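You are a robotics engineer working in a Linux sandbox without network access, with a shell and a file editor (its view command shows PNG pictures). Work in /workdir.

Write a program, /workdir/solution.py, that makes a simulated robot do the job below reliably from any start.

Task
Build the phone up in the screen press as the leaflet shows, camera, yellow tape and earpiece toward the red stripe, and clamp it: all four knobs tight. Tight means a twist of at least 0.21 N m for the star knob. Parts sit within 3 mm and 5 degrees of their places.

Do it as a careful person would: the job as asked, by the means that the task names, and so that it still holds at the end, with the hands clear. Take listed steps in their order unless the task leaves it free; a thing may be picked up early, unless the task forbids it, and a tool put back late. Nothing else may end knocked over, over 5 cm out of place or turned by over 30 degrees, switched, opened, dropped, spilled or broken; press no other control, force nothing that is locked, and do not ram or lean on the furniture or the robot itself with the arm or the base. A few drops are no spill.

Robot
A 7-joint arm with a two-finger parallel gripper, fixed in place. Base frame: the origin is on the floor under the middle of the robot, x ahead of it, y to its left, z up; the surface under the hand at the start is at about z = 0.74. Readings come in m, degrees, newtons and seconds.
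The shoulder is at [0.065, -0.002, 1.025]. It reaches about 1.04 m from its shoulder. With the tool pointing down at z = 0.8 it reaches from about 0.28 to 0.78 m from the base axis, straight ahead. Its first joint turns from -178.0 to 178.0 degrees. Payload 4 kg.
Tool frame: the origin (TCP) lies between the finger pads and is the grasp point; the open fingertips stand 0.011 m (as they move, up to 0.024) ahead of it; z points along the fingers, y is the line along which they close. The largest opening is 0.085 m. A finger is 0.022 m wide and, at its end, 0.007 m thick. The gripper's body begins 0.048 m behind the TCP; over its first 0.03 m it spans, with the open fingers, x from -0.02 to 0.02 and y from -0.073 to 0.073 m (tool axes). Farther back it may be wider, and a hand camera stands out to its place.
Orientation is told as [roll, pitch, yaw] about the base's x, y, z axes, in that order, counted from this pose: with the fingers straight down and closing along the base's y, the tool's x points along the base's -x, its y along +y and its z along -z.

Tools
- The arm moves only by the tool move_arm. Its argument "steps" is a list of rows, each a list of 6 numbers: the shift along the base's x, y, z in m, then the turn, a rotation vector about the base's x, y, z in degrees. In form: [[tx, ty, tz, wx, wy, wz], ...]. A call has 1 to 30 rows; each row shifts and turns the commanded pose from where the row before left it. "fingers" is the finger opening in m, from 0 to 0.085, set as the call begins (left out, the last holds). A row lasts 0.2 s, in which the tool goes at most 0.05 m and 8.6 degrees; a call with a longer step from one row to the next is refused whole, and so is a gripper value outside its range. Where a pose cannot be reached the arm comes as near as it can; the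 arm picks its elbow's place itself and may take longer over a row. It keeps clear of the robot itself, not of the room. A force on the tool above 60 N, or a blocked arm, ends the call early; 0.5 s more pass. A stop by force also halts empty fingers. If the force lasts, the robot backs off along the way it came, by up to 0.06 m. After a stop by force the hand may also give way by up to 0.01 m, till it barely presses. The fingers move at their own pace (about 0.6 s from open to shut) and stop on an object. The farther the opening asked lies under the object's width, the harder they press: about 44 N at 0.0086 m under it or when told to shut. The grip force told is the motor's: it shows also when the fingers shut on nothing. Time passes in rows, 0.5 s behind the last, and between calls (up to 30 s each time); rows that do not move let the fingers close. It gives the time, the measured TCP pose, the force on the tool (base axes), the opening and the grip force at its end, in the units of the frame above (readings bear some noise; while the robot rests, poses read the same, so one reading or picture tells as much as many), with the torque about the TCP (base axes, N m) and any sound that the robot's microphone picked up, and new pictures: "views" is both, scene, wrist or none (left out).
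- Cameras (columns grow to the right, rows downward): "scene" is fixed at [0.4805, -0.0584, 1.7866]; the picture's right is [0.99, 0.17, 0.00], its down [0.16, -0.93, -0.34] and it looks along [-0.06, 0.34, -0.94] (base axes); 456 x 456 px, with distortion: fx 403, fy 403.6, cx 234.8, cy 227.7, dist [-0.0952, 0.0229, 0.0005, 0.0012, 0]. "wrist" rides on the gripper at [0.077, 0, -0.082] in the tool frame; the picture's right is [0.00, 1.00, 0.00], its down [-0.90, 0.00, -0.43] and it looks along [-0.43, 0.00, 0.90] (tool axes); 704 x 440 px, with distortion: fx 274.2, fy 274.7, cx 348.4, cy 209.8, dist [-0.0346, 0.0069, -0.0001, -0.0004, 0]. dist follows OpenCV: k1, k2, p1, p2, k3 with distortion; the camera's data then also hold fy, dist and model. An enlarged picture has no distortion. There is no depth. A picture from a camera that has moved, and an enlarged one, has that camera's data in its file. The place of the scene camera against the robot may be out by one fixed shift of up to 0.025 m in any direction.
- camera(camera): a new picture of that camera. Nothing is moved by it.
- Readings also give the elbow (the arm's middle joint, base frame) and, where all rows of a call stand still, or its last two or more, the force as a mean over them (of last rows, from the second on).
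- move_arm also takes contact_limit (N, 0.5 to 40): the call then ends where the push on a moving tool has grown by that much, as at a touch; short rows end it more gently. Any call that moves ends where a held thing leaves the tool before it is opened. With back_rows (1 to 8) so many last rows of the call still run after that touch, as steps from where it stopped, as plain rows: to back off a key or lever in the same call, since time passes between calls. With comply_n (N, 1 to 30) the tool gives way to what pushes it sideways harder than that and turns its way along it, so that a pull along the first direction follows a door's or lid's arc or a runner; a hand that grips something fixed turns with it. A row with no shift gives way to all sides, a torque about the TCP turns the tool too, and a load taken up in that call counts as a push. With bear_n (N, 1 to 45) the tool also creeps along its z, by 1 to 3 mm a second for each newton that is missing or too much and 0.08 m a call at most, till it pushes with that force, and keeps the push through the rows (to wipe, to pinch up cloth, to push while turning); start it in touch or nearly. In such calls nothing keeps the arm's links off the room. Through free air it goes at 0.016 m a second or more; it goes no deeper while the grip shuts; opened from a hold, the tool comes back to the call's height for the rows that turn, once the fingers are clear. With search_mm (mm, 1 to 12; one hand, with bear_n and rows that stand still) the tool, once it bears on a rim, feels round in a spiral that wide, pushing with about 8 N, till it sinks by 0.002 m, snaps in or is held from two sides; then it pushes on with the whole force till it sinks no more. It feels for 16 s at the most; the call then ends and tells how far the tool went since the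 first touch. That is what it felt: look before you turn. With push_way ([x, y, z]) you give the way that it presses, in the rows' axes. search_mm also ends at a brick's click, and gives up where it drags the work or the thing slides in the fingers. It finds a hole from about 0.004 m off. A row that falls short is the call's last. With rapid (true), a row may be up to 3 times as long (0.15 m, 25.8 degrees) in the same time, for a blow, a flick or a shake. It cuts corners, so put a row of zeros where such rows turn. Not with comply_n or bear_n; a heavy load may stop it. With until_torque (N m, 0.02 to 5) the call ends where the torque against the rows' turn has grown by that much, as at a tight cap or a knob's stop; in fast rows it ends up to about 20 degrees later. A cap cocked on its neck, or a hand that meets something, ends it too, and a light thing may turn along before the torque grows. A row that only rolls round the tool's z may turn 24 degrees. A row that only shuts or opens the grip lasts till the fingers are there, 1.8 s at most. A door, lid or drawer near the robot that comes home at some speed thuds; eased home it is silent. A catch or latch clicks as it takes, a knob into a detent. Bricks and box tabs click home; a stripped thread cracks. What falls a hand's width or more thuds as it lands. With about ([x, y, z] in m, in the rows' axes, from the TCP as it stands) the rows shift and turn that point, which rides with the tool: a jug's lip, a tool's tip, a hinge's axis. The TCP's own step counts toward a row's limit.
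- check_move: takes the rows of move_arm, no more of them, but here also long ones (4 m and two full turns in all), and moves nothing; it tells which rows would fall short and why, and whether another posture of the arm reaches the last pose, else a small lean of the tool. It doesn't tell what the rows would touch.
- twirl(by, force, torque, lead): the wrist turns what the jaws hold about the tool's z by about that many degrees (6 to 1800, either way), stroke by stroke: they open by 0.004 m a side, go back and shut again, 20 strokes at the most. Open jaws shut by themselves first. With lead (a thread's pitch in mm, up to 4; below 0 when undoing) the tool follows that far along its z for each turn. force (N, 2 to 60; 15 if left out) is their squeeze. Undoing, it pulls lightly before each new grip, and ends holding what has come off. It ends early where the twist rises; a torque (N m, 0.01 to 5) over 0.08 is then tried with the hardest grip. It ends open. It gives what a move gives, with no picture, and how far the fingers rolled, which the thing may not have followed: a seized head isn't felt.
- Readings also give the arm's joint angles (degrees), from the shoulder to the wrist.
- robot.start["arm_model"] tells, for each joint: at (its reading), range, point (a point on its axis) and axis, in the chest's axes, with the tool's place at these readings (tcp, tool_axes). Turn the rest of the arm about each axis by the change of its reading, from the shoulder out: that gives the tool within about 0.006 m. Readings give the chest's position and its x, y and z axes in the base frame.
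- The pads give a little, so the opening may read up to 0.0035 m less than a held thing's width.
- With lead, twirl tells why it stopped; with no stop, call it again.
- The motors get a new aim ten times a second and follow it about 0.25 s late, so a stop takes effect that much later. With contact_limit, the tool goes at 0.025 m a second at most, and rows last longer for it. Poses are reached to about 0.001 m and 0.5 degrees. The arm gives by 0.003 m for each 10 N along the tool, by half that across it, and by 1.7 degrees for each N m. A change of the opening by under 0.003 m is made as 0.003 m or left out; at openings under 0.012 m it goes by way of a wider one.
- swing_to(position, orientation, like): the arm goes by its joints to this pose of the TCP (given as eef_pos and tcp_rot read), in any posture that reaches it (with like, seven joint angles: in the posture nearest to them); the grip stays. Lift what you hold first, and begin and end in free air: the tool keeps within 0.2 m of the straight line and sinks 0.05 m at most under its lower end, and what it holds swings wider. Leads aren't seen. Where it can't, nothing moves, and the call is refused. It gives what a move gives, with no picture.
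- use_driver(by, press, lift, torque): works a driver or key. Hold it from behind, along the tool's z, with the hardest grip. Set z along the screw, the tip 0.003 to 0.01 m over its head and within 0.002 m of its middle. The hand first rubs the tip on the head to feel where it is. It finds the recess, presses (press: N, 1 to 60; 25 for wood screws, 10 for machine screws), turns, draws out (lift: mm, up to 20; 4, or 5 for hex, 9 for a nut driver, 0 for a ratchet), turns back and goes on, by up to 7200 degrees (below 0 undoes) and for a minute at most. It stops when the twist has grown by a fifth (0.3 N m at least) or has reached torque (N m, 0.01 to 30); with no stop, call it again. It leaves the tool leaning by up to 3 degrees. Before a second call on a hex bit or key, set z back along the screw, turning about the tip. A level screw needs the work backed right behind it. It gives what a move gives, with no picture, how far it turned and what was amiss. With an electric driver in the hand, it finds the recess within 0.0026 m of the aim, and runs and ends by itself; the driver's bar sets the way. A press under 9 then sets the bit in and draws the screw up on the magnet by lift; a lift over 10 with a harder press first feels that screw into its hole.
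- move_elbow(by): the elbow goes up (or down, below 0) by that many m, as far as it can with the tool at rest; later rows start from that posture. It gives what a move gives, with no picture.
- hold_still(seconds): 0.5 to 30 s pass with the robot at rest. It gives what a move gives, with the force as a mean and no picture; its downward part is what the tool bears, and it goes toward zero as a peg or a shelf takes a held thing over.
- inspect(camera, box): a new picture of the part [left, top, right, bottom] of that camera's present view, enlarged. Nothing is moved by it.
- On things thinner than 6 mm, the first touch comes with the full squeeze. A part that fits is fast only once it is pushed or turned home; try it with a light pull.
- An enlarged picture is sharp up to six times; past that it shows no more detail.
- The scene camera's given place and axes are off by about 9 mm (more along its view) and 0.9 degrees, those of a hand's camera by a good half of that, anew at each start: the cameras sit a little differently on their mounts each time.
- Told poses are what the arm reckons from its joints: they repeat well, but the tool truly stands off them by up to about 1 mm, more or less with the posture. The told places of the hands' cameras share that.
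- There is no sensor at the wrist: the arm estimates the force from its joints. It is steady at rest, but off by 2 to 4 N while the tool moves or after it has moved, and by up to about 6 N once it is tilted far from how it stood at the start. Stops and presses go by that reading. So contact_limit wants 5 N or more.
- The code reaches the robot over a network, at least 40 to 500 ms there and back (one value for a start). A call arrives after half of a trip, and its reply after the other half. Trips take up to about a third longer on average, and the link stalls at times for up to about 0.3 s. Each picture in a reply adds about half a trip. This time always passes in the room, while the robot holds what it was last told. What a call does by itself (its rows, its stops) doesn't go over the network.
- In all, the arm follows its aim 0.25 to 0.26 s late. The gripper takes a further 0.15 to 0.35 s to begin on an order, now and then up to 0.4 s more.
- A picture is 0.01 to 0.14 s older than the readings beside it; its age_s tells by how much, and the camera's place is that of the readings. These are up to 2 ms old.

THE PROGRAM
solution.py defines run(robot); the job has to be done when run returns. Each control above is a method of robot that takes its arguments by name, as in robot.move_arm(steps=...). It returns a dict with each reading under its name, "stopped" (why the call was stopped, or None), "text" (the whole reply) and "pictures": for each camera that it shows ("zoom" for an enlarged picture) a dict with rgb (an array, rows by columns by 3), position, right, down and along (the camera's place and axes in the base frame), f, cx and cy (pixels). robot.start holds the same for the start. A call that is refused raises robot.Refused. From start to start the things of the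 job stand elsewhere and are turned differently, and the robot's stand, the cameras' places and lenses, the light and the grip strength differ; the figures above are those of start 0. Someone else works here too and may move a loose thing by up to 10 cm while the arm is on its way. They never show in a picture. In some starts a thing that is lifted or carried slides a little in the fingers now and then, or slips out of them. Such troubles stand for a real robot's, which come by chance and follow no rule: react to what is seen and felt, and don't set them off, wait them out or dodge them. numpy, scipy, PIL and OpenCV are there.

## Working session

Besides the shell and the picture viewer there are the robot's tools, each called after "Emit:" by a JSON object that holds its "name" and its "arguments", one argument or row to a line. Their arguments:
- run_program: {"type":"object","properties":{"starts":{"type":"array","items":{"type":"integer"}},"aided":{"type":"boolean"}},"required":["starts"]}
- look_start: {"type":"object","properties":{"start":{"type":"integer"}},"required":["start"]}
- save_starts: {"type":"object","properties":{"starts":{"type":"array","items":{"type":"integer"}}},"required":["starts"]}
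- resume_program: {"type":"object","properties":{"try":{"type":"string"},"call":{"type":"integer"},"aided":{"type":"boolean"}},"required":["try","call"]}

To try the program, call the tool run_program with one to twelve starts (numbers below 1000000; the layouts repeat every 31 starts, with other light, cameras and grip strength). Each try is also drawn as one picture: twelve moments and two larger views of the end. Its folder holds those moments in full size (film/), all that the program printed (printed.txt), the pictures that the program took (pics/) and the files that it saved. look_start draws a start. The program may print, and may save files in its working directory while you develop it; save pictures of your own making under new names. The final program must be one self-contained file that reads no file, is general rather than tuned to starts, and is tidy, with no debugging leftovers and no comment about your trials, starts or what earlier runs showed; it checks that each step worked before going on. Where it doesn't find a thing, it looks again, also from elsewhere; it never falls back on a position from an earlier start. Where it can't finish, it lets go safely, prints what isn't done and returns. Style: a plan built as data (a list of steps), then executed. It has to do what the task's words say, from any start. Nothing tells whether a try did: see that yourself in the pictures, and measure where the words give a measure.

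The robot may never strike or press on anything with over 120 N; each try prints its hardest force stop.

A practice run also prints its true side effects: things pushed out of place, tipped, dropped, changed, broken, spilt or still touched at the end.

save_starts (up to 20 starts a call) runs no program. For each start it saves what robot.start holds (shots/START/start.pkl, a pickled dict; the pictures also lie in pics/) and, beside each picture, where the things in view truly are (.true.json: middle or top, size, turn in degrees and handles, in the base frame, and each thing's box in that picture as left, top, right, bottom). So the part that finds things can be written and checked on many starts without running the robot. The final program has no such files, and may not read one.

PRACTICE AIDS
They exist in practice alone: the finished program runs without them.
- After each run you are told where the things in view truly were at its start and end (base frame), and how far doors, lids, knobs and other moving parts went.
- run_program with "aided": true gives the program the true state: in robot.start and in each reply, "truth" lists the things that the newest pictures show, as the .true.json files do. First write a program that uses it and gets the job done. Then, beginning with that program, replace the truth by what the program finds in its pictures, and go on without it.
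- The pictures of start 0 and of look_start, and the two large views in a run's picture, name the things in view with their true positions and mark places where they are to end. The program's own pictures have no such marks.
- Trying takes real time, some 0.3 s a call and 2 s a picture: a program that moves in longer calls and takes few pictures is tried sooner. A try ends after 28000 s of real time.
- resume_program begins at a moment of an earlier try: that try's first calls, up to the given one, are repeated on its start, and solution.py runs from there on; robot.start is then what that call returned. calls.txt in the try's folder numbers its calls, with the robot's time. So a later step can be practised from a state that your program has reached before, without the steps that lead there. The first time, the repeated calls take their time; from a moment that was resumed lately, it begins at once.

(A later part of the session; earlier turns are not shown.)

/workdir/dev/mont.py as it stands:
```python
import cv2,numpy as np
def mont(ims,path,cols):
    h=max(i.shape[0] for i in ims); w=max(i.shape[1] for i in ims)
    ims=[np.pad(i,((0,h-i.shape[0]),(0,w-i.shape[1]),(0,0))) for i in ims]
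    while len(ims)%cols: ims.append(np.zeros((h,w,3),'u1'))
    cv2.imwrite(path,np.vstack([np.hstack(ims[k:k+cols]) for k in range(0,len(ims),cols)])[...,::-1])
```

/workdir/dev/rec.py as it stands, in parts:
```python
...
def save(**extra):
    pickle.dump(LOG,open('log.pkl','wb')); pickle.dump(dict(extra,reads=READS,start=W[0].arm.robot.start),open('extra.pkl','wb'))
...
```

Emit:
{"name": "run_program", "arguments": {
  "starts": [1139,1140,1145,1146,1147,1148,1174]
}}

```text
start 1139: the program ran to its end; ended at 2976 s after 1264 calls; force stops 0; side effects: none; picture: runs/082_start1139/film.png
truly, at the start (base frame, m): gold phone housing middle [0.188, 0.508, 0.76], turned -36.0 degrees; blue logic board middle [0.086, 0.618, 0.758], turned -36.0 degrees; flat phone battery middle [0.15, 0.707, 0.758], turned -36.0 degrees; new phone screen middle [0.24, 0.581, 0.758], turned -36.0 degrees; orange pressure pad middle [0.293, 0.654, 0.76], turned -36.0 degrees; blue corner stop middle [0.714, 0.125, 0.759], turned 73.0 degrees; blue corner stop middle [0.368, 0.257, 0.751], turned 25.0 degrees; blue corner stop middle [0.586, 0.401, 0.751], turned -169.0 degrees; blue corner stop middle [0.794, 0.273, 0.746], turned 165.0 degrees; clamp bar middle [0.606, 0.297, 0.761], turned -44.0 degrees; clamp bar middle [0.646, 0.258, 0.761], turned -44.0 degrees; yellow spacer middle [0.346, 0.313, 0.745], turned -65.0 degrees; yellow spacer middle [0.618, 0.02, 0.753], turned -110.0 degrees; yellow spacer middle [0.398, 0.303, 0.745], turned -112.0 degrees; yellow spacer middle [0.834, 0.177, 0.753], turned 49.0 degrees; star knob middle [0.543, 0.445, 0.75], turned -89.0 degrees
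truly, at the end (base frame, m): gold phone housing middle [0.439, 0.396, 0.762], turned -45.0 degrees; new phone screen middle [0.439, 0.396, 0.767], turned -45.0 degrees; orange pressure pad middle [0.438, 0.396, 0.774], turned -45.0 degrees; blue corner stop middle [0.502, 0.372, 0.76], turned -45.0 degrees; blue corner stop middle [0.462, 0.333, 0.76], turned -135.0 degrees; blue corner stop middle [0.376, 0.419, 0.76], turned 135.0 degrees; blue corner stop middle [0.415, 0.459, 0.76], turned 45.0 degrees; clamp bar middle [0.416, 0.419, 0.783], turned -45.0 degrees; clamp bar middle [0.462, 0.373, 0.783], turned -45.0 degrees; yellow spacer middle [0.45, 0.452, 0.793], turned 179.0 degrees; yellow spacer middle [0.429, 0.34, 0.793], turned -128.0 degrees; yellow spacer middle [0.495, 0.407, 0.793], turned -132.0 degrees; star knob middle [0.494, 0.406, 0.808], turned -158.0 degrees; star knob middle [0.449, 0.452, 0.808], turned 83.0 degrees; star knob middle [0.383, 0.385, 0.808], turned -9.0 degrees; star knob middle [0.428, 0.34, 0.808], turned 159.0 degrees
done: survey
corner stops: the part slipped out of the fingers; trying again
corner stops: the part is not where it was; trying again
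corner stops: the part slipped out of the fingers; trying again
done: corner stops
done: housing
done: logic board
done: battery
done: screen
done: pressure pad
done: clamp bars
done: spacers
done: star knobs
done: clamp

start 1140: the program ran to its end; ended at 2441 s after 1187 calls; force stops 0; side effects: none; picture: runs/082_start1140/film.png
truly, at the start (base frame, m): gold phone housing middle [0.289, 0.485, 0.76], turned -35.0 degrees; blue logic board middle [0.186, 0.594, 0.758], turned -35.0 degrees; flat phone battery middle [0.249, 0.684, 0.758], turned -35.0 degrees; new phone screen middle [0.34, 0.559, 0.758], turned -35.0 degrees; orange pressure pad middle [0.392, 0.633, 0.76], turned -35.0 degrees; blue corner stop middle [0.636, 0.449, 0.751], turned 164.0 degrees; blue corner stop middle [0.897, 0.145, 0.751], turned 137.0 degrees; blue corner stop middle [0.852, 0.07, 0.746], turned -90.0 degrees; blue corner stop middle [0.734, 0.117, 0.759], turned 72.0 degrees; clamp bar middle [0.659, 0.295, 0.761], turned -45.0 degrees; clamp bar middle [0.699, 0.256, 0.761], turned -45.0 degrees; yellow spacer middle [0.462, 0.292, 0.745], turned 166.0 degrees; yellow spacer middle [0.503, 0.255, 0.745], turned 6.0 degrees; yellow spacer middle [0.754, 0.042, 0.753], turned 128.0 degrees; yellow spacer middle [0.689, 0.106, 0.753], turned 73.0 degrees; star knob middle [0.457, 0.227, 0.75], turned -152.0 degrees
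truly, at the end (base frame, m): gold phone housing middle [0.509, 0.395, 0.762], turned -44.0 degrees; new phone screen middle [0.509, 0.395, 0.767], turned -45.0 degrees; orange pressure pad middle [0.509, 0.395, 0.774], turned 135.0 degrees; blue corner stop middle [0.533, 0.333, 0.76], turned -135.0 degrees; blue corner stop middle [0.446, 0.419, 0.76], turned 135.0 degrees; blue corner stop middle [0.486, 0.459, 0.76], turned 45.0 degrees; blue corner stop middle [0.573, 0.372, 0.76], turned -45.0 degrees; clamp bar middle [0.487, 0.418, 0.783], turned -45.0 degrees; clamp bar middle [0.532, 0.373, 0.783], turned -45.0 degrees; yellow spacer middle [0.52, 0.452, 0.793], turned 142.0 degrees; yellow spacer middle [0.499, 0.341, 0.793], turned 5.0 degrees; yellow spacer middle [0.454, 0.386, 0.793], turned 18.0 degrees; yellow spacer middle [0.566, 0.407, 0.793], turned -160.0 degrees; star knob middle [0.52, 0.452, 0.808], turned 0.0 degrees; star knob middle [0.499, 0.34, 0.808], turned -93.0 degrees; star knob middle [0.453, 0.385, 0.808], turned -4.0 degrees
done: survey
done: corner stops
done: housing
done: logic board
done: battery
done: screen
done: pressure pad
done: clamp bars
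done: spacers
done: star knobs
done: clamp

start 1145: the program ran to its end; ended at 2402 s after 1141 calls; force stops 0; side effects: none; picture: runs/082_start1145/film.png
truly, at the start (base frame, m): gold phone housing middle [0.193, 0.537, 0.76], turned -45.0 degrees; blue logic board middle [0.11, 0.662, 0.758], turned -45.0 degrees; flat phone battery middle [0.188, 0.74, 0.758], turned -45.0 degrees; new phone screen middle [0.257, 0.601, 0.758], turned -45.0 degrees; orange pressure pad middle [0.32, 0.664, 0.76], turned -45.0 degrees; blue corner stop middle [0.537, 0.322, 0.751], turned -153.0 degrees; blue corner stop middle [0.37, 0.382, 0.751], turned 54.0 degrees; blue corner stop middle [0.545, 0.088, 0.746], turned -44.0 degrees; blue corner stop middle [0.465, 0.27, 0.748], turned 68.0 degrees; clamp bar middle [0.624, 0.331, 0.761], turned -45.0 degrees; clamp bar middle [0.663, 0.291, 0.761], turned -45.0 degrees; yellow spacer middle [0.801, 0.264, 0.753], turned 24.0 degrees; yellow spacer middle [0.736, 0.145, 0.753], turned 10.0 degrees; yellow spacer middle [0.655, 0.211, 0.753], turned -133.0 degrees; yellow spacer middle [0.712, 0.009, 0.745], turned 137.0 degrees; star knob middle [0.571, 0.482, 0.75], turned -163.0 degrees
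truly, at the end (base frame, m): gold phone housing middle [0.474, 0.431, 0.762], turned -45.0 degrees; new phone screen middle [0.474, 0.431, 0.767], turned -45.0 degrees; orange pressure pad middle [0.474, 0.432, 0.774], turned 136.0 degrees; blue corner stop middle [0.498, 0.368, 0.76], turned -135.0 degrees; blue corner stop middle [0.411, 0.455, 0.76], turned 135.0 degrees; blue corner stop middle [0.537, 0.408, 0.761], turned -45.0 degrees; blue corner stop middle [0.451, 0.494, 0.76], turned 45.0 degrees; clamp bar middle [0.452, 0.454, 0.783], turned 135.0 degrees; clamp bar middle [0.497, 0.409, 0.783], turned 135.0 degrees; yellow spacer middle [0.53, 0.441, 0.793], turned 53.0 degrees; yellow spacer middle [0.485, 0.487, 0.793], turned -71.0 degrees; yellow spacer middle [0.418, 0.421, 0.793], turned -80.0 degrees; yellow spacer middle [0.464, 0.376, 0.793], turned 114.0 degrees; star knob middle [0.53, 0.442, 0.808], turned 179.0 degrees; star knob middle [0.418, 0.421, 0.808], turned 51.0 degrees; star knob middle [0.463, 0.375, 0.808], turned 28.0 degrees
done: survey
done: corner stops
done: housing
done: logic board
done: battery
done: screen
done: pressure pad
done: clamp bars
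done: spacers
done: star knobs
done: clamp

start 1146: the program ran to its end; ended at 2699 s after 1251 calls; force stops 0; side effects: none; picture: runs/082_start1146/film.png
truly, at the start (base frame, m): gold phone housing middle [0.232, 0.45, 0.76], turned -47.0 degrees; blue logic board middle [0.154, 0.578, 0.758], turned -47.0 degrees; flat phone battery middle [0.234, 0.653, 0.758], turned -47.0 degrees; new phone screen middle [0.298, 0.512, 0.758], turned -47.0 degrees; orange pressure pad middle [0.364, 0.573, 0.76], turned -47.0 degrees; blue corner stop middle [0.386, 0.273, 0.751], turned -82.0 degrees; blue corner stop middle [0.545, 0.251, 0.751], turned 131.0 degrees; blue corner stop middle [0.669, -0.086, 0.746], turned -10.0 degrees; blue corner stop middle [0.493, 0.216, 0.746], turned -163.0 degrees; clamp bar middle [0.624, 0.26, 0.761], turned -45.0 degrees; clamp bar middle [0.663, 0.22, 0.761], turned -45.0 degrees; yellow spacer middle [0.328, 0.335, 0.745], turned 19.0 degrees; yellow spacer middle [0.761, 0.141, 0.753], turned 32.0 degrees; yellow spacer middle [0.847, 0.255, 0.745], turned -148.0 degrees; yellow spacer middle [0.824, -0.043, 0.745], turned -107.0 degrees; star knob middle [0.908, 0.268, 0.75], turned 161.0 degrees
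truly, at the end (base frame, m): gold phone housing middle [0.475, 0.36, 0.762], turned -45.0 degrees; new phone screen middle [0.474, 0.361, 0.767], turned -45.0 degrees; orange pressure pad middle [0.474, 0.361, 0.774], turned -45.0 degrees; blue corner stop middle [0.497, 0.297, 0.76], turned -135.0 degrees; blue corner stop middle [0.411, 0.384, 0.76], turned 135.0 degrees; blue corner stop middle [0.451, 0.424, 0.76], turned 45.0 degrees; blue corner stop middle [0.537, 0.337, 0.76], turned -45.0 degrees; clamp bar middle [0.452, 0.383, 0.783], turned 135.0 degrees; clamp bar middle [0.497, 0.337, 0.783], turned -45.0 degrees; yellow spacer middle [0.53, 0.371, 0.793], turned 128.0 degrees; yellow spacer middle [0.464, 0.305, 0.793], turned 108.0 degrees; yellow spacer middle [0.485, 0.417, 0.793], turned -136.0 degrees; star knob middle [0.418, 0.35, 0.808], turned 148.0 degrees; star knob middle [0.463, 0.305, 0.808], turned -9.0 degrees; star knob middle [0.53, 0.371, 0.808], turned -4.0 degrees; star knob middle [0.484, 0.416, 0.808], turned 0.0 degrees
done: survey
done: corner stops
done: housing
done: logic board
done: battery
done: screen
done: pressure pad
done: clamp bars
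done: spacers
done: star knobs
done: clamp

start 1147: the program ran to its end; ended at 2875 s after 1227 calls; force stops 0; side effects: none; picture: runs/082_start1147/film.png
truly, at the start (base frame, m): gold phone housing middle [0.224, 0.453, 0.76], turned -53.0 degrees; blue logic board middle [0.16, 0.588, 0.758], turned -53.0 degrees; flat phone battery middle [0.248, 0.654, 0.758], turned -53.0 degrees; new phone screen middle [0.296, 0.507, 0.758], turned -53.0 degrees; orange pressure pad middle [0.368, 0.561, 0.76], turned -53.0 degrees; blue corner stop middle [0.686, 0.339, 0.751], turned 125.0 degrees; blue corner stop middle [0.725, -0.015, 0.751], turned -98.0 degrees; blue corner stop middle [0.44, 0.233, 0.746], turned -54.0 degrees; blue corner stop middle [0.728, 0.164, 0.759], turned -168.0 degrees; clamp bar middle [0.624, 0.26, 0.761], turned -45.0 degrees; clamp bar middle [0.663, 0.221, 0.761], turned -45.0 degrees; yellow spacer middle [0.537, 0.495, 0.745], turned -157.0 degrees; yellow spacer middle [0.615, 0.454, 0.745], turned -51.0 degrees; yellow spacer middle [0.54, 0.049, 0.745], turned 53.0 degrees; yellow spacer middle [0.472, 0.114, 0.745], turned 92.0 degrees; star knob middle [0.892, 0.103, 0.75], turned -105.0 degrees
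truly, at the end (base frame, m): gold phone housing middle [0.474, 0.36, 0.762], turned -45.0 degrees; new phone screen middle [0.474, 0.36, 0.767], turned -46.0 degrees; orange pressure pad middle [0.475, 0.361, 0.774], turned -45.0 degrees; blue corner stop middle [0.45, 0.424, 0.76], turned 45.0 degrees; blue corner stop middle [0.411, 0.384, 0.76], turned 135.0 degrees; blue corner stop middle [0.537, 0.337, 0.76], turned -45.0 degrees; blue corner stop middle [0.497, 0.297, 0.76], turned -134.0 degrees; clamp bar middle [0.451, 0.384, 0.783], turned 135.0 degrees; clamp bar middle [0.497, 0.338, 0.783], turned -45.0 degrees; yellow spacer middle [0.53, 0.372, 0.793], turned -165.0 degrees; yellow spacer middle [0.464, 0.305, 0.793], turned -47.0 degrees; yellow spacer middle [0.485, 0.416, 0.793], turned 59.0 degrees; star knob middle [0.53, 0.371, 0.808], turned 83.0 degrees; star knob middle [0.418, 0.35, 0.808], turned 149.0 degrees; star knob middle [0.463, 0.305, 0.808], turned 176.0 degrees; star knob middle [0.484, 0.416, 0.808], turned 57.0 degrees
done: survey
done: corner stops
done: housing
done: logic board
done: battery
done: screen
pressure pad: the part does not sit in its seat; trying again
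pressure pad: the hand has no room at the part; trying again
pressure pad: the hand has no room at the part; trying again
pressure pad: the hand has no room at the part; trying again
done: pressure pad
done: clamp bars
done: spacers
done: star knobs
done: clamp

start 1148: the program ran to its end; ended at 2668 s after 1197 calls; force stops 0; side effects: none; picture: runs/082_start1148/film.png
truly, at the start (base frame, m): gold phone housing middle [0.144, 0.496, 0.76], turned -41.0 degrees; blue logic board middle [0.053, 0.615, 0.758], turned -41.0 degrees; flat phone battery middle [0.125, 0.698, 0.758], turned -41.0 degrees; new phone screen middle [0.203, 0.564, 0.758], turned -41.0 degrees; orange pressure pad middle [0.262, 0.632, 0.76], turned -41.0 degrees; blue corner stop middle [0.433, 0.447, 0.751], turned 15.0 degrees; blue corner stop middle [0.475, 0.027, 0.751], turned -149.0 degrees; blue corner stop middle [0.375, 0.135, 0.746], turned -69.0 degrees; blue corner stop middle [0.628, -0.029, 0.748], turned -41.0 degrees; clamp bar middle [0.518, 0.295, 0.761], turned -45.0 degrees; clamp bar middle [0.557, 0.256, 0.761], turned -45.0 degrees; yellow spacer middle [0.528, 0.161, 0.753], turned 116.0 degrees; yellow spacer middle [0.662, 0.09, 0.753], turned 14.0 degrees; yellow spacer middle [0.668, 0.217, 0.753], turned -93.0 degrees; yellow spacer middle [0.61, 0.17, 0.753], turned 63.0 degrees; star knob middle [0.339, 0.262, 0.75], turned -76.0 degrees
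truly, at the end (base frame, m): gold phone housing middle [0.368, 0.395, 0.762], turned -45.0 degrees; new phone screen middle [0.368, 0.396, 0.767], turned -45.0 degrees; orange pressure pad middle [0.369, 0.396, 0.774], turned -45.0 degrees; blue corner stop middle [0.431, 0.373, 0.76], turned -45.0 degrees; blue corner stop middle [0.304, 0.419, 0.76], turned 134.0 degrees; blue corner stop middle [0.345, 0.459, 0.761], turned 47.0 degrees; blue corner stop middle [0.391, 0.333, 0.76], turned -135.0 degrees; clamp bar middle [0.346, 0.419, 0.783], turned -45.0 degrees; clamp bar middle [0.391, 0.374, 0.783], turned 135.0 degrees; yellow spacer middle [0.378, 0.452, 0.793], turned 58.0 degrees; yellow spacer middle [0.424, 0.407, 0.793], turned 161.0 degrees; yellow spacer middle [0.358, 0.341, 0.793], turned 18.0 degrees; yellow spacer middle [0.313, 0.385, 0.793], turned 165.0 degrees; star knob middle [0.424, 0.406, 0.808], turned -34.0 degrees; star knob middle [0.378, 0.452, 0.808], turned -137.0 degrees; star knob middle [0.312, 0.385, 0.808], turned -14.0 degrees
done: survey
done: corner stops
done: housing
done: logic board
done: battery
done: screen
done: pressure pad
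done: clamp bars
done: spacers
done: star knobs
done: clamp

start 1174: the program ran to its end; ended at 2674 s after 1133 calls; force stops 0; side effects: none; picture: runs/082_start1174/film.png
truly, at the start (base frame, m): gold phone housing middle [0.45, 0.402, 0.76], turned -91.0 degrees; blue logic board middle [0.484, 0.548, 0.758], turned -91.0 degrees; flat phone battery middle [0.594, 0.546, 0.758], turned -91.0 degrees; new phone screen middle [0.54, 0.4, 0.758], turned -91.0 degrees; orange pressure pad middle [0.63, 0.398, 0.76], turned -91.0 degrees; blue corner stop middle [0.419, 0.237, 0.751], turned -25.0 degrees; blue corner stop middle [0.371, -0.167, 0.751], turned 22.0 degrees; blue corner stop middle [0.396, 0.057, 0.746], turned 103.0 degrees; blue corner stop middle [0.388, 0.015, 0.759], turned 5.0 degrees; clamp bar middle [0.575, -0.007, 0.761], turned -90.0 degrees; clamp bar middle [0.575, -0.063, 0.761], turned -90.0 degrees; yellow spacer middle [0.675, 0.062, 0.745], turned -34.0 degrees; yellow spacer middle [0.468, -0.267, 0.75], turned -62.0 degrees; yellow spacer middle [0.704, -0.205, 0.745], turned -96.0 degrees; yellow spacer middle [0.422, 0.192, 0.745], turned 152.0 degrees; star knob middle [0.503, -0.212, 0.758], turned -113.0 degrees
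truly, at the end (base frame, m): gold phone housing middle [0.54, 0.17, 0.762], turned -90.0 degrees; new phone screen middle [0.541, 0.17, 0.767], turned -90.0 degrees; orange pressure pad middle [0.539, 0.17, 0.774], turned 90.0 degrees; blue corner stop middle [0.512, 0.231, 0.76], turned 90.0 degrees; blue corner stop middle [0.568, 0.231, 0.76], turned 0.0 degrees; blue corner stop middle [0.568, 0.109, 0.76], turned -90.0 degrees; blue corner stop middle [0.512, 0.109, 0.76], turned -180.0 degrees; clamp bar middle [0.54, 0.202, 0.783], turned -90.0 degrees; clamp bar middle [0.541, 0.138, 0.783], turned -90.0 degrees; yellow spacer middle [0.587, 0.138, 0.793], turned -42.0 degrees; yellow spacer middle [0.587, 0.202, 0.793], turned -90.0 degrees; star knob middle [0.587, 0.138, 0.808], turned 26.0 degrees; star knob middle [0.493, 0.138, 0.808], turned -84.0 degrees; star knob middle [0.587, 0.202, 0.808], turned -19.0 degrees; star knob middle [0.493, 0.202, 0.808], turned 66.0 degrees; press leaflet middle [0.826, 0.177, 0.873], turned -89.0 degrees
done: survey
done: corner stops
done: housing
done: logic board
done: battery
done: screen
done: pressure pad
done: clamp bars
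done: spacers
done: star knobs
done: clamp
```

View /workdir/runs/082_start1147/film.png

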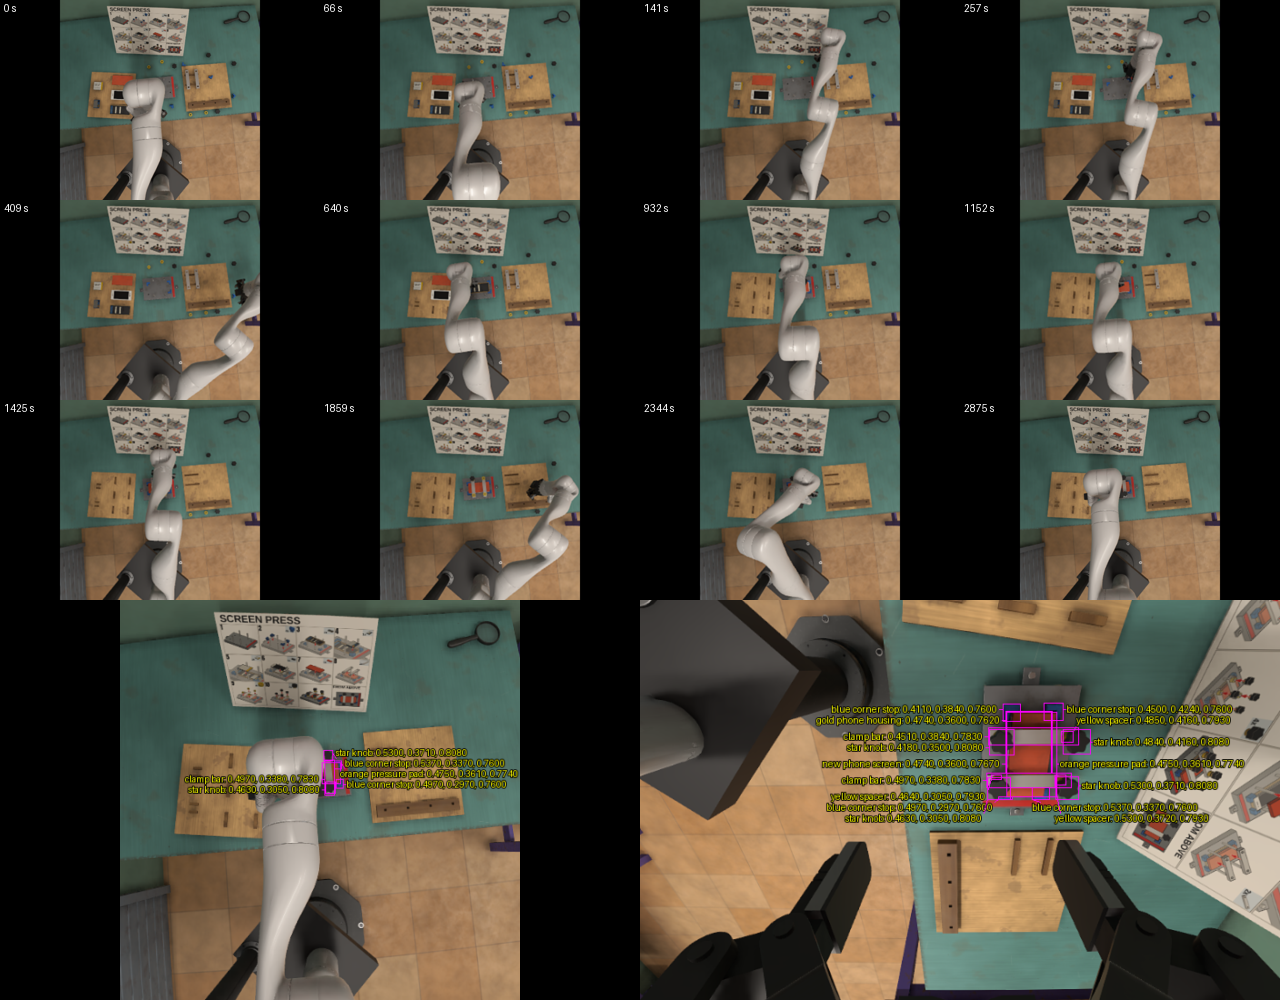

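View /workdir/runs/082_start1139/film.png

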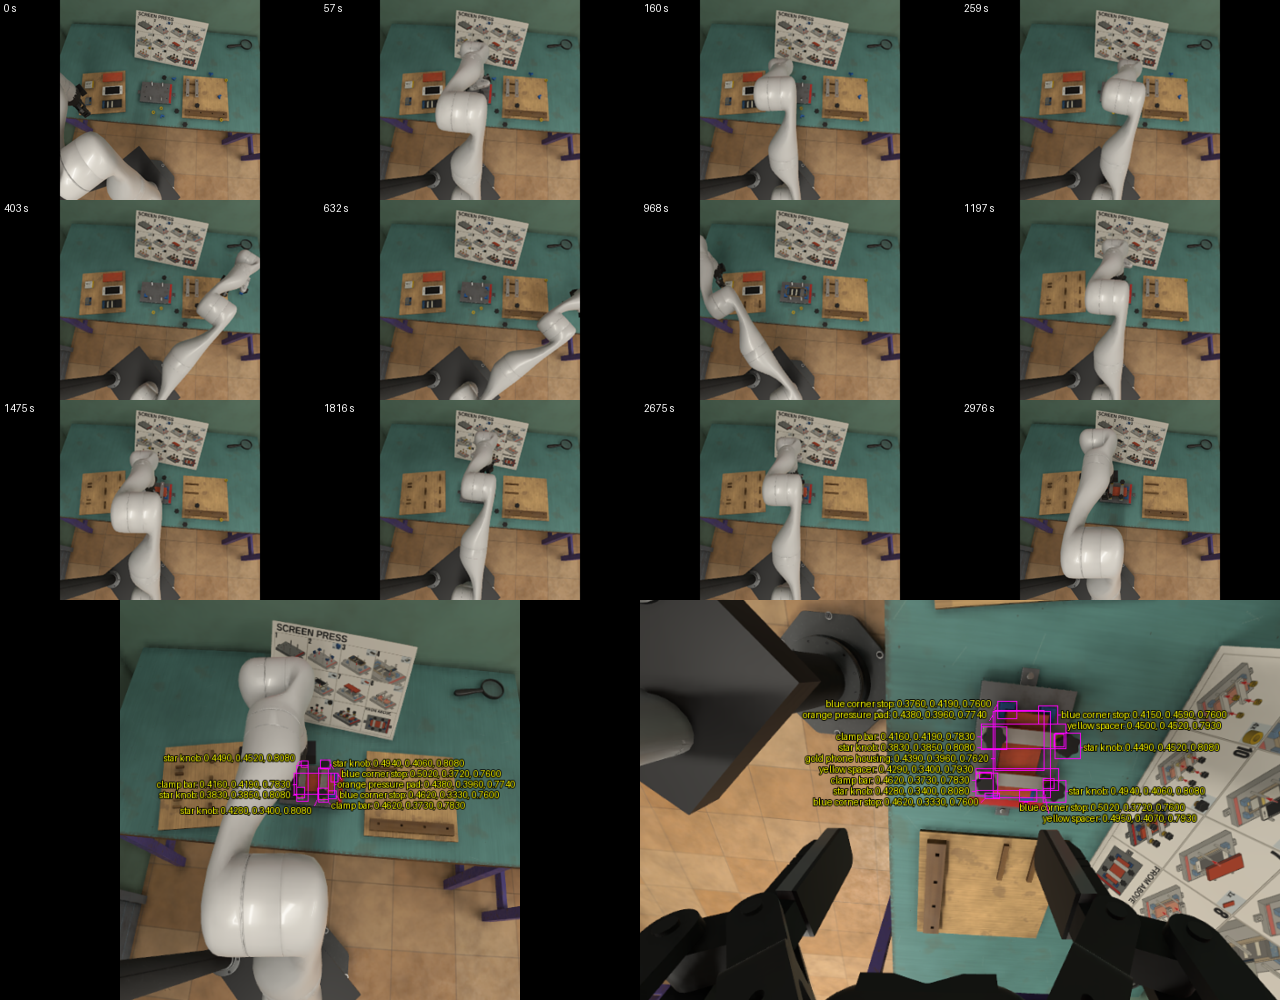

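```bash
cd /workdir; ls runs/082_start1147 | head; for s in 1139 1140 1145 1146 1147 1148 1174; do echo "== $s"; grep -c twirl runs/082_start$s/calls.txt; grep twirl runs/082_start$s/calls.txt | tail -4 | cut -c1-220; done; grep -n -i "thud\|crack" runs/082_start*/calls.txt | head
```

```text
calls.txt
film
film.png
pics
printed.txt
solution.py
== 1139
20
1217 2868.8 s twirl
1223 2889.7 s twirl
1229 2911.6 s twirl
1235 2932.8 s twirl
== 1140
16
1138 2346.6 s twirl
1144 2366.9 s twirl
1150 2387.1 s twirl
1156 2407.3 s twirl
== 1145
16
1093 2305.9 s twirl
1099 2326.5 s twirl
1105 2347.7 s twirl
1111 2368.1 s twirl
== 1146
16
1204 2595.2 s twirl
1210 2616.6 s twirl
1216 2639.0 s twirl
1222 2660.2 s twirl
== 1147
16
1180 2763.2 s twirl
1186 2786.3 s twirl
1192 2808.3 s twirl
1198 2830.2 s twirl
== 1148
16
1150 2563.5 s twirl
1156 2584.8 s twirl
1162 2605.8 s twirl
1168 2627.9 s twirl
== 1174
16
1086 2566.6 s twirl
1092 2588.8 s twirl
1098 2610.0 s twirl
1104 2632.1 s twirl
```

```bash
cd /workdir; python3 - <<'E'
from PIL import Image
ims=[]
for s in (1140,1145,1146,1148,1174):
    im=Image.open(f'runs/082_start{s}/film.png').convert('RGB')
    W,H=im.size
    ims.append(im.crop((W//2,int(H*0.6),W,H)))
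w,h=ims[0].size
o=Image.new('RGB',(w*2,h*3))
for i,im in enumerate(ims): o.paste(im,((i%2)*w,(i//2)*h))
o.save('dev/ends.png')
E
ls runs/082_start1147/pics | wc -l; awk '$2>1040 && $2<1400' runs/082_start1147/calls.txt | cut -c1-100 | awk '{printf "%s %s %s | ", $1,$2,$4} END{print ""}'; ls runs/082_start1147/pics | grep png | awk -F_ '$1>=430 && $1<=620' | tr '\n' ' '; cat dev/mz.py
```

```text
692
534 1040.1 swing_to | 535 1041.8 swing_to | 536 1043.1 swing_to | 537 1044.8 hold_still | 538 1045.2 inspect | 539 1048.1 move_arm | 540 1049.6 hold_still | 541 1050.0 inspect | 542 1050.7 inspect | 543 1053.2 move_arm | 544 1053.7 inspect | 545 1054.4 inspect | 546 1056.3 move_arm | 547 1057.8 move_arm | 548 1059.3 hold_still | 549 1059.7 inspect | 550 1061.7 move_arm | 551 1062.8 move_arm | 552 1065.1 move_arm | 553 1066.6 hold_still | 554 1067.0 inspect | 555 1067.7 inspect | 556 1075.4 swing_to | 557 1077.1 move_arm | 558 1078.3 move_arm | 559 1079.8 hold_still | 560 1080.2 inspect | 561 1080.8 inspect | 562 1083.6 swing_to | 563 1085.2 hold_still | 564 1085.6 camera | 565 1086.3 inspect | 566 1094.6 swing_to | 567 1096.1 hold_still | 568 1096.6 inspect | 569 1100.3 move_arm | 570 1101.4 move_arm | 571 1106.6 swing_to | 572 1108.1 hold_still | 573 1108.5 inspect | 574 1110.9 move_arm | 575 1113.0 move_arm | 576 1114.8 move_arm | 577 1115.9 move_arm | 578 1117.5 hold_still | 579 1117.8 inspect | 580 1120.0 move_arm | 581 1121.5 move_arm | 582 1123.1 swing_to | 583 1132.2 swing_to | 584 1133.7 hold_still | 585 1134.1 inspect | 586 1134.8 inspect | 587 1137.3 move_arm | 588 1137.8 inspect | 589 1138.4 inspect | 590 1140.2 move_arm | 591 1141.7 move_arm | 592 1143.2 move_arm | 593 1144.7 move_arm | 594 1146.2 move_arm | 595 1147.7 move_arm | 596 1149.3 move_arm | 597 1150.8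 move_arm | 598 1152.4 move_arm | 599 1153.9 move_arm | 600 1155.4 move_arm | 601 1157.0 hold_still | 602 1157.4 inspect | 603 1159.4 move_arm | 604 1160.5 move_arm | 605 1162.9 move_arm | 606 1164.3 hold_still | 607 1164.8 inspect | 608 1165.4 inspect | 609 1172.8 swing_to | 610 1174.9 move_arm | 611 1176.0 move_arm | 612 1177.5 hold_still | 613 1177.9 inspect | 614 1178.5 inspect | 615 1181.1 swing_to | 616 1182.6 hold_still | 617 1183.0 camera | 618 1183.8 inspect | 619 1192.2 swing_to | 620 1193.6 hold_still | 621 1194.0 inspect | 622 1197.3 move_arm | 623 1198.4 move_arm | 624 1200.7 swing_to | 625 1202.3 hold_still | 626 1202.7 inspect | 627 1205.0 move_arm | 628 1207.2 move_arm | 629 1208.9 move_arm | 630 1210.0 move_arm | 631 1211.5 hold_still | 632 1211.9 inspect | 633 1214.1 move_arm | 634 1215.6 move_arm | 635 1217.8 swing_to | 636 1219.2 hold_still | 637 1219.7 inspect | 638 1220.3 inspect | 639 1222.9 move_arm | 640 1223.4 inspect | 641 1224.0 inspect | 642 1225.8 move_arm | 643 1227.3 move_arm | 644 1228.8 move_arm | 645 1230.3 move_arm | 646 1231.8 move_arm | 647 1233.3 move_arm | 648 1234.8 move_arm | 649 1236.3 move_arm | 650 1237.8 move_arm | 651 1239.3 move_arm | 652 1240.9 move_arm | 653 1242.3 hold_still | 654 1242.8 inspect | 655 1244.8 move_arm | 656 1245.9 move_arm | 657 1248.2 move_arm | 658 1249.7 hold_still | 659 1250.1 inspect | 660 1250.8 inspect | 661 1258.5 swing_to | 662 1260.7 move_arm | 663 1261.8 move_arm | 664 1263.3 hold_still | 665 1263.7 inspect | 666 1264.3 inspect | 667 1268.8 swing_to | 668 1270.2 hold_still | 669 1270.6 camera | 670 1271.3 inspect | 671 1275.2 swing_to | 672 1276.7 hold_still | 673 1277.1 inspect | 674 1284.3 move_arm | 675 1285.5 move_arm | 676 1286.8 swing_to | 677 1290.1 swing_to | 678 1291.6 hold_still | 679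 1292.0 inspect | 680 1294.3 move_arm | 681 1296.5 move_arm | 682 1298.2 move_arm | 683 1299.3 move_arm | 684 1300.8 hold_still | 685 1301.2 inspect | 686 1303.4 move_arm | 687 1304.9 move_arm | 688 1309.0 swing_to | 689 1310.4 swing_to | 690 1311.9 hold_still | 691 1312.3 inspect | 692 1313.0 inspect | 693 1315.6 move_arm | 694 1316.0 inspect | 695 1316.7 inspect | 696 1318.5 move_arm | 697 1320.0 move_arm | 698 1321.6 move_arm | 699 1323.1 move_arm | 700 1324.6 move_arm | 701 1326.1 move_arm | 702 1327.7 move_arm | 703 1329.2 move_arm | 704 1330.7 move_arm | 705 1332.2 hold_still | 706 1332.7 inspect | 707 1334.4 move_arm | 708 1335.5 move_arm | 709 1337.8 move_arm | 710 1339.4 hold_still | 711 1339.8 inspect | 712 1340.4 inspect | 713 1348.2 swing_to | 714 1350.3 move_arm | 715 1351.4 move_arm | 716 1352.9 hold_still | 717 1353.3 inspect | 718 1354.0 inspect | 719 1357.7 swing_to | 720 1359.2 hold_still | 721 1359.6 camera | 722 1360.3 inspect | 723 1368.8 swing_to | 724 1370.4 hold_still | 725 1370.8 inspect | 726 1376.4 move_arm | 727 1377.5 move_arm | 728 1381.2 swing_to | 729 1382.7 hold_still | 730 1383.1 inspect | 731 1385.5 move_arm | 732 1387.8 move_arm | 733 1389.6 move_arm | 734 1390.7 move_arm | 735 1392.2 hold_still | 736 1392.6 inspect | 737 1394.7 move_arm | 738 1396.2 move_arm | 739 1398.5 swing_to | 740 1399.8 swing_to | 
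433_zoom.png 434_zoom.png 437_wrist.png 438_zoom.png 441_zoom.png 446_zoom.png 453_zoom.png 459_zoom.png 462_zoom.png 463_zoom.png 465_zoom.png 466_zoom.png 469_zoom.png 474_zoom.png 475_zoom.png 482_zoom.png 483_zoom.png 486_wrist.png 487_zoom.png 490_zoom.png 495_zoom.png 501_zoom.png 508_zoom.png 511_zoom.png 512_zoom.png 514_zoom.png 515_zoom.png 518_zoom.png 519_zoom.png 521_zoom.png 522_zoom.png 523_zoom.png 528_zoom.png 529_zoom.png 535_zoom.png 536_zoom.png 539_zoom.png 540_zoom.png 543_wrist.png 544_zoom.png 547_zoom.png 550_wrist.png 551_zoom.png 554_zoom.png 558_wrist.png 559_zoom.png 562_zoom.png 565_wrist.png 566_zoom.png 569_zoom.png 575_zoom.png 582_zoom.png 589_zoom.png 592_zoom.png 593_zoom.png 595_zoom.png 596_zoom.png 600_zoom.png 605_zoom.png 606_zoom.png 611_zoom.png 612_zoom.png 615_wrist.png 616_zoom.png 620_zoom.png import sys; sys.path.insert(0,'dev')
import cv2,glob
from mont import mont
ims=[]
for a in sys.argv[2:]:
    r,ns=a.split(':')
    for n in ns.split(','):
        im=cv2.imread(sorted(glob.glob('runs/%s*/pics/%03d_*.png'%(r,int(n))))[-1])[:,:,::-1].copy(); im=cv2.resize(im,(352,220)); cv2.putText(im,r[9:]+' '+n,(5,16),0,.5,(255,255,0),2); ims.append(im)
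mont(ims,'dev/m.png',int(sys.argv[1]))
```

View /workdir/dev/ends.png

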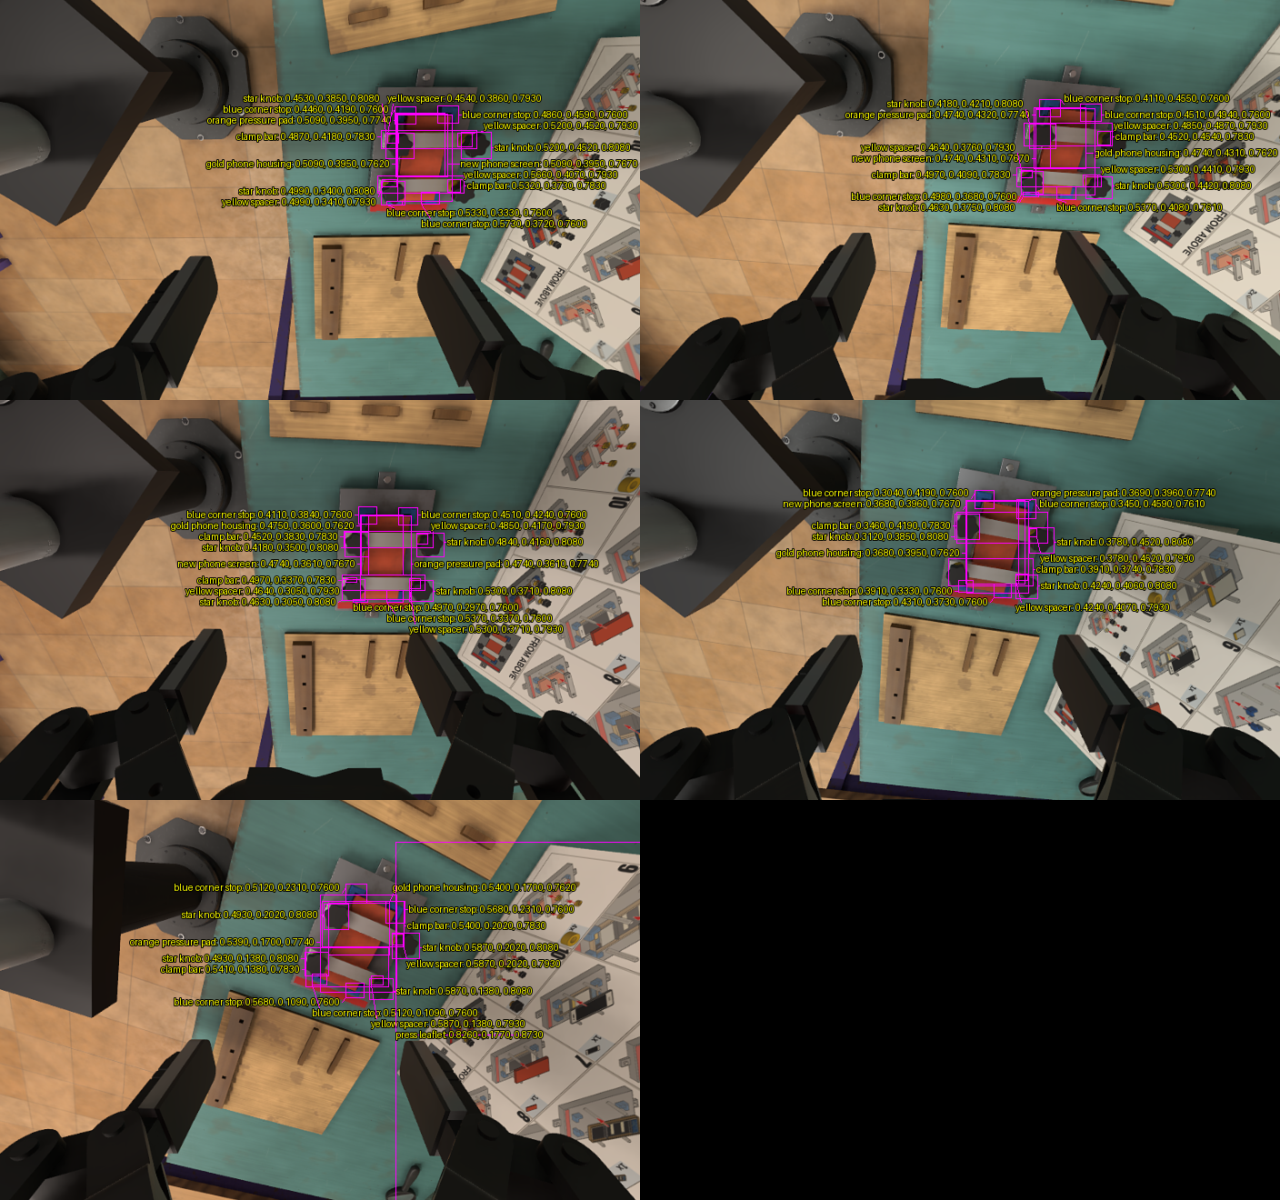

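```bash
cd /workdir; python3 dev/mz.py 4 082_start1147:508,511,514,518,519,521,522,523,528,529,535,536,539,540,543,544,547,550,551,554,558,559,562,565; sed -n 500,535p runs/082_start1147/calls.txt | awk '{printf "%s %s %s | ", $1,$2,$4} END{print ""}'; grep -n "does not sit in its seat\|has no room at the part" solution.py
```

```text
500 965.9 hold_still | 501 966.3 camera | 502 967.0 inspect | 503 975.4 swing_to | 504 976.9 hold_still | 505 977.3 inspect | 506 980.6 swing_to | 507 982.1 hold_still | 508 982.5 camera | 509 983.3 inspect | 510 991.6 swing_to | 511 993.1 hold_still | 512 993.5 inspect | 513 1001.1 swing_to | 514 1002.6 hold_still | 515 1003.0 camera | 516 1003.7 inspect | 517 1012.0 swing_to | 518 1013.5 hold_still | 519 1013.9 inspect | 520 1017.5 move_arm | 521 1018.6 move_arm | 522 1021.5 swing_to | 523 1022.8 swing_to | 524 1024.3 hold_still | 525 1024.8 inspect | 526 1027.1 move_arm | 527 1029.3 move_arm | 528 1031.5 move_arm | 529 1032.6 move_arm | 530 1034.1 hold_still | 531 1034.5 inspect | 532 1037.2 move_arm | 533 1038.7 move_arm | 534 1040.1 swing_to | 535 1041.8 swing_to | 
2273:            raise Trouble('the hand has no room at the part')
2446:        raise Trouble('the part does not sit in its seat')
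```

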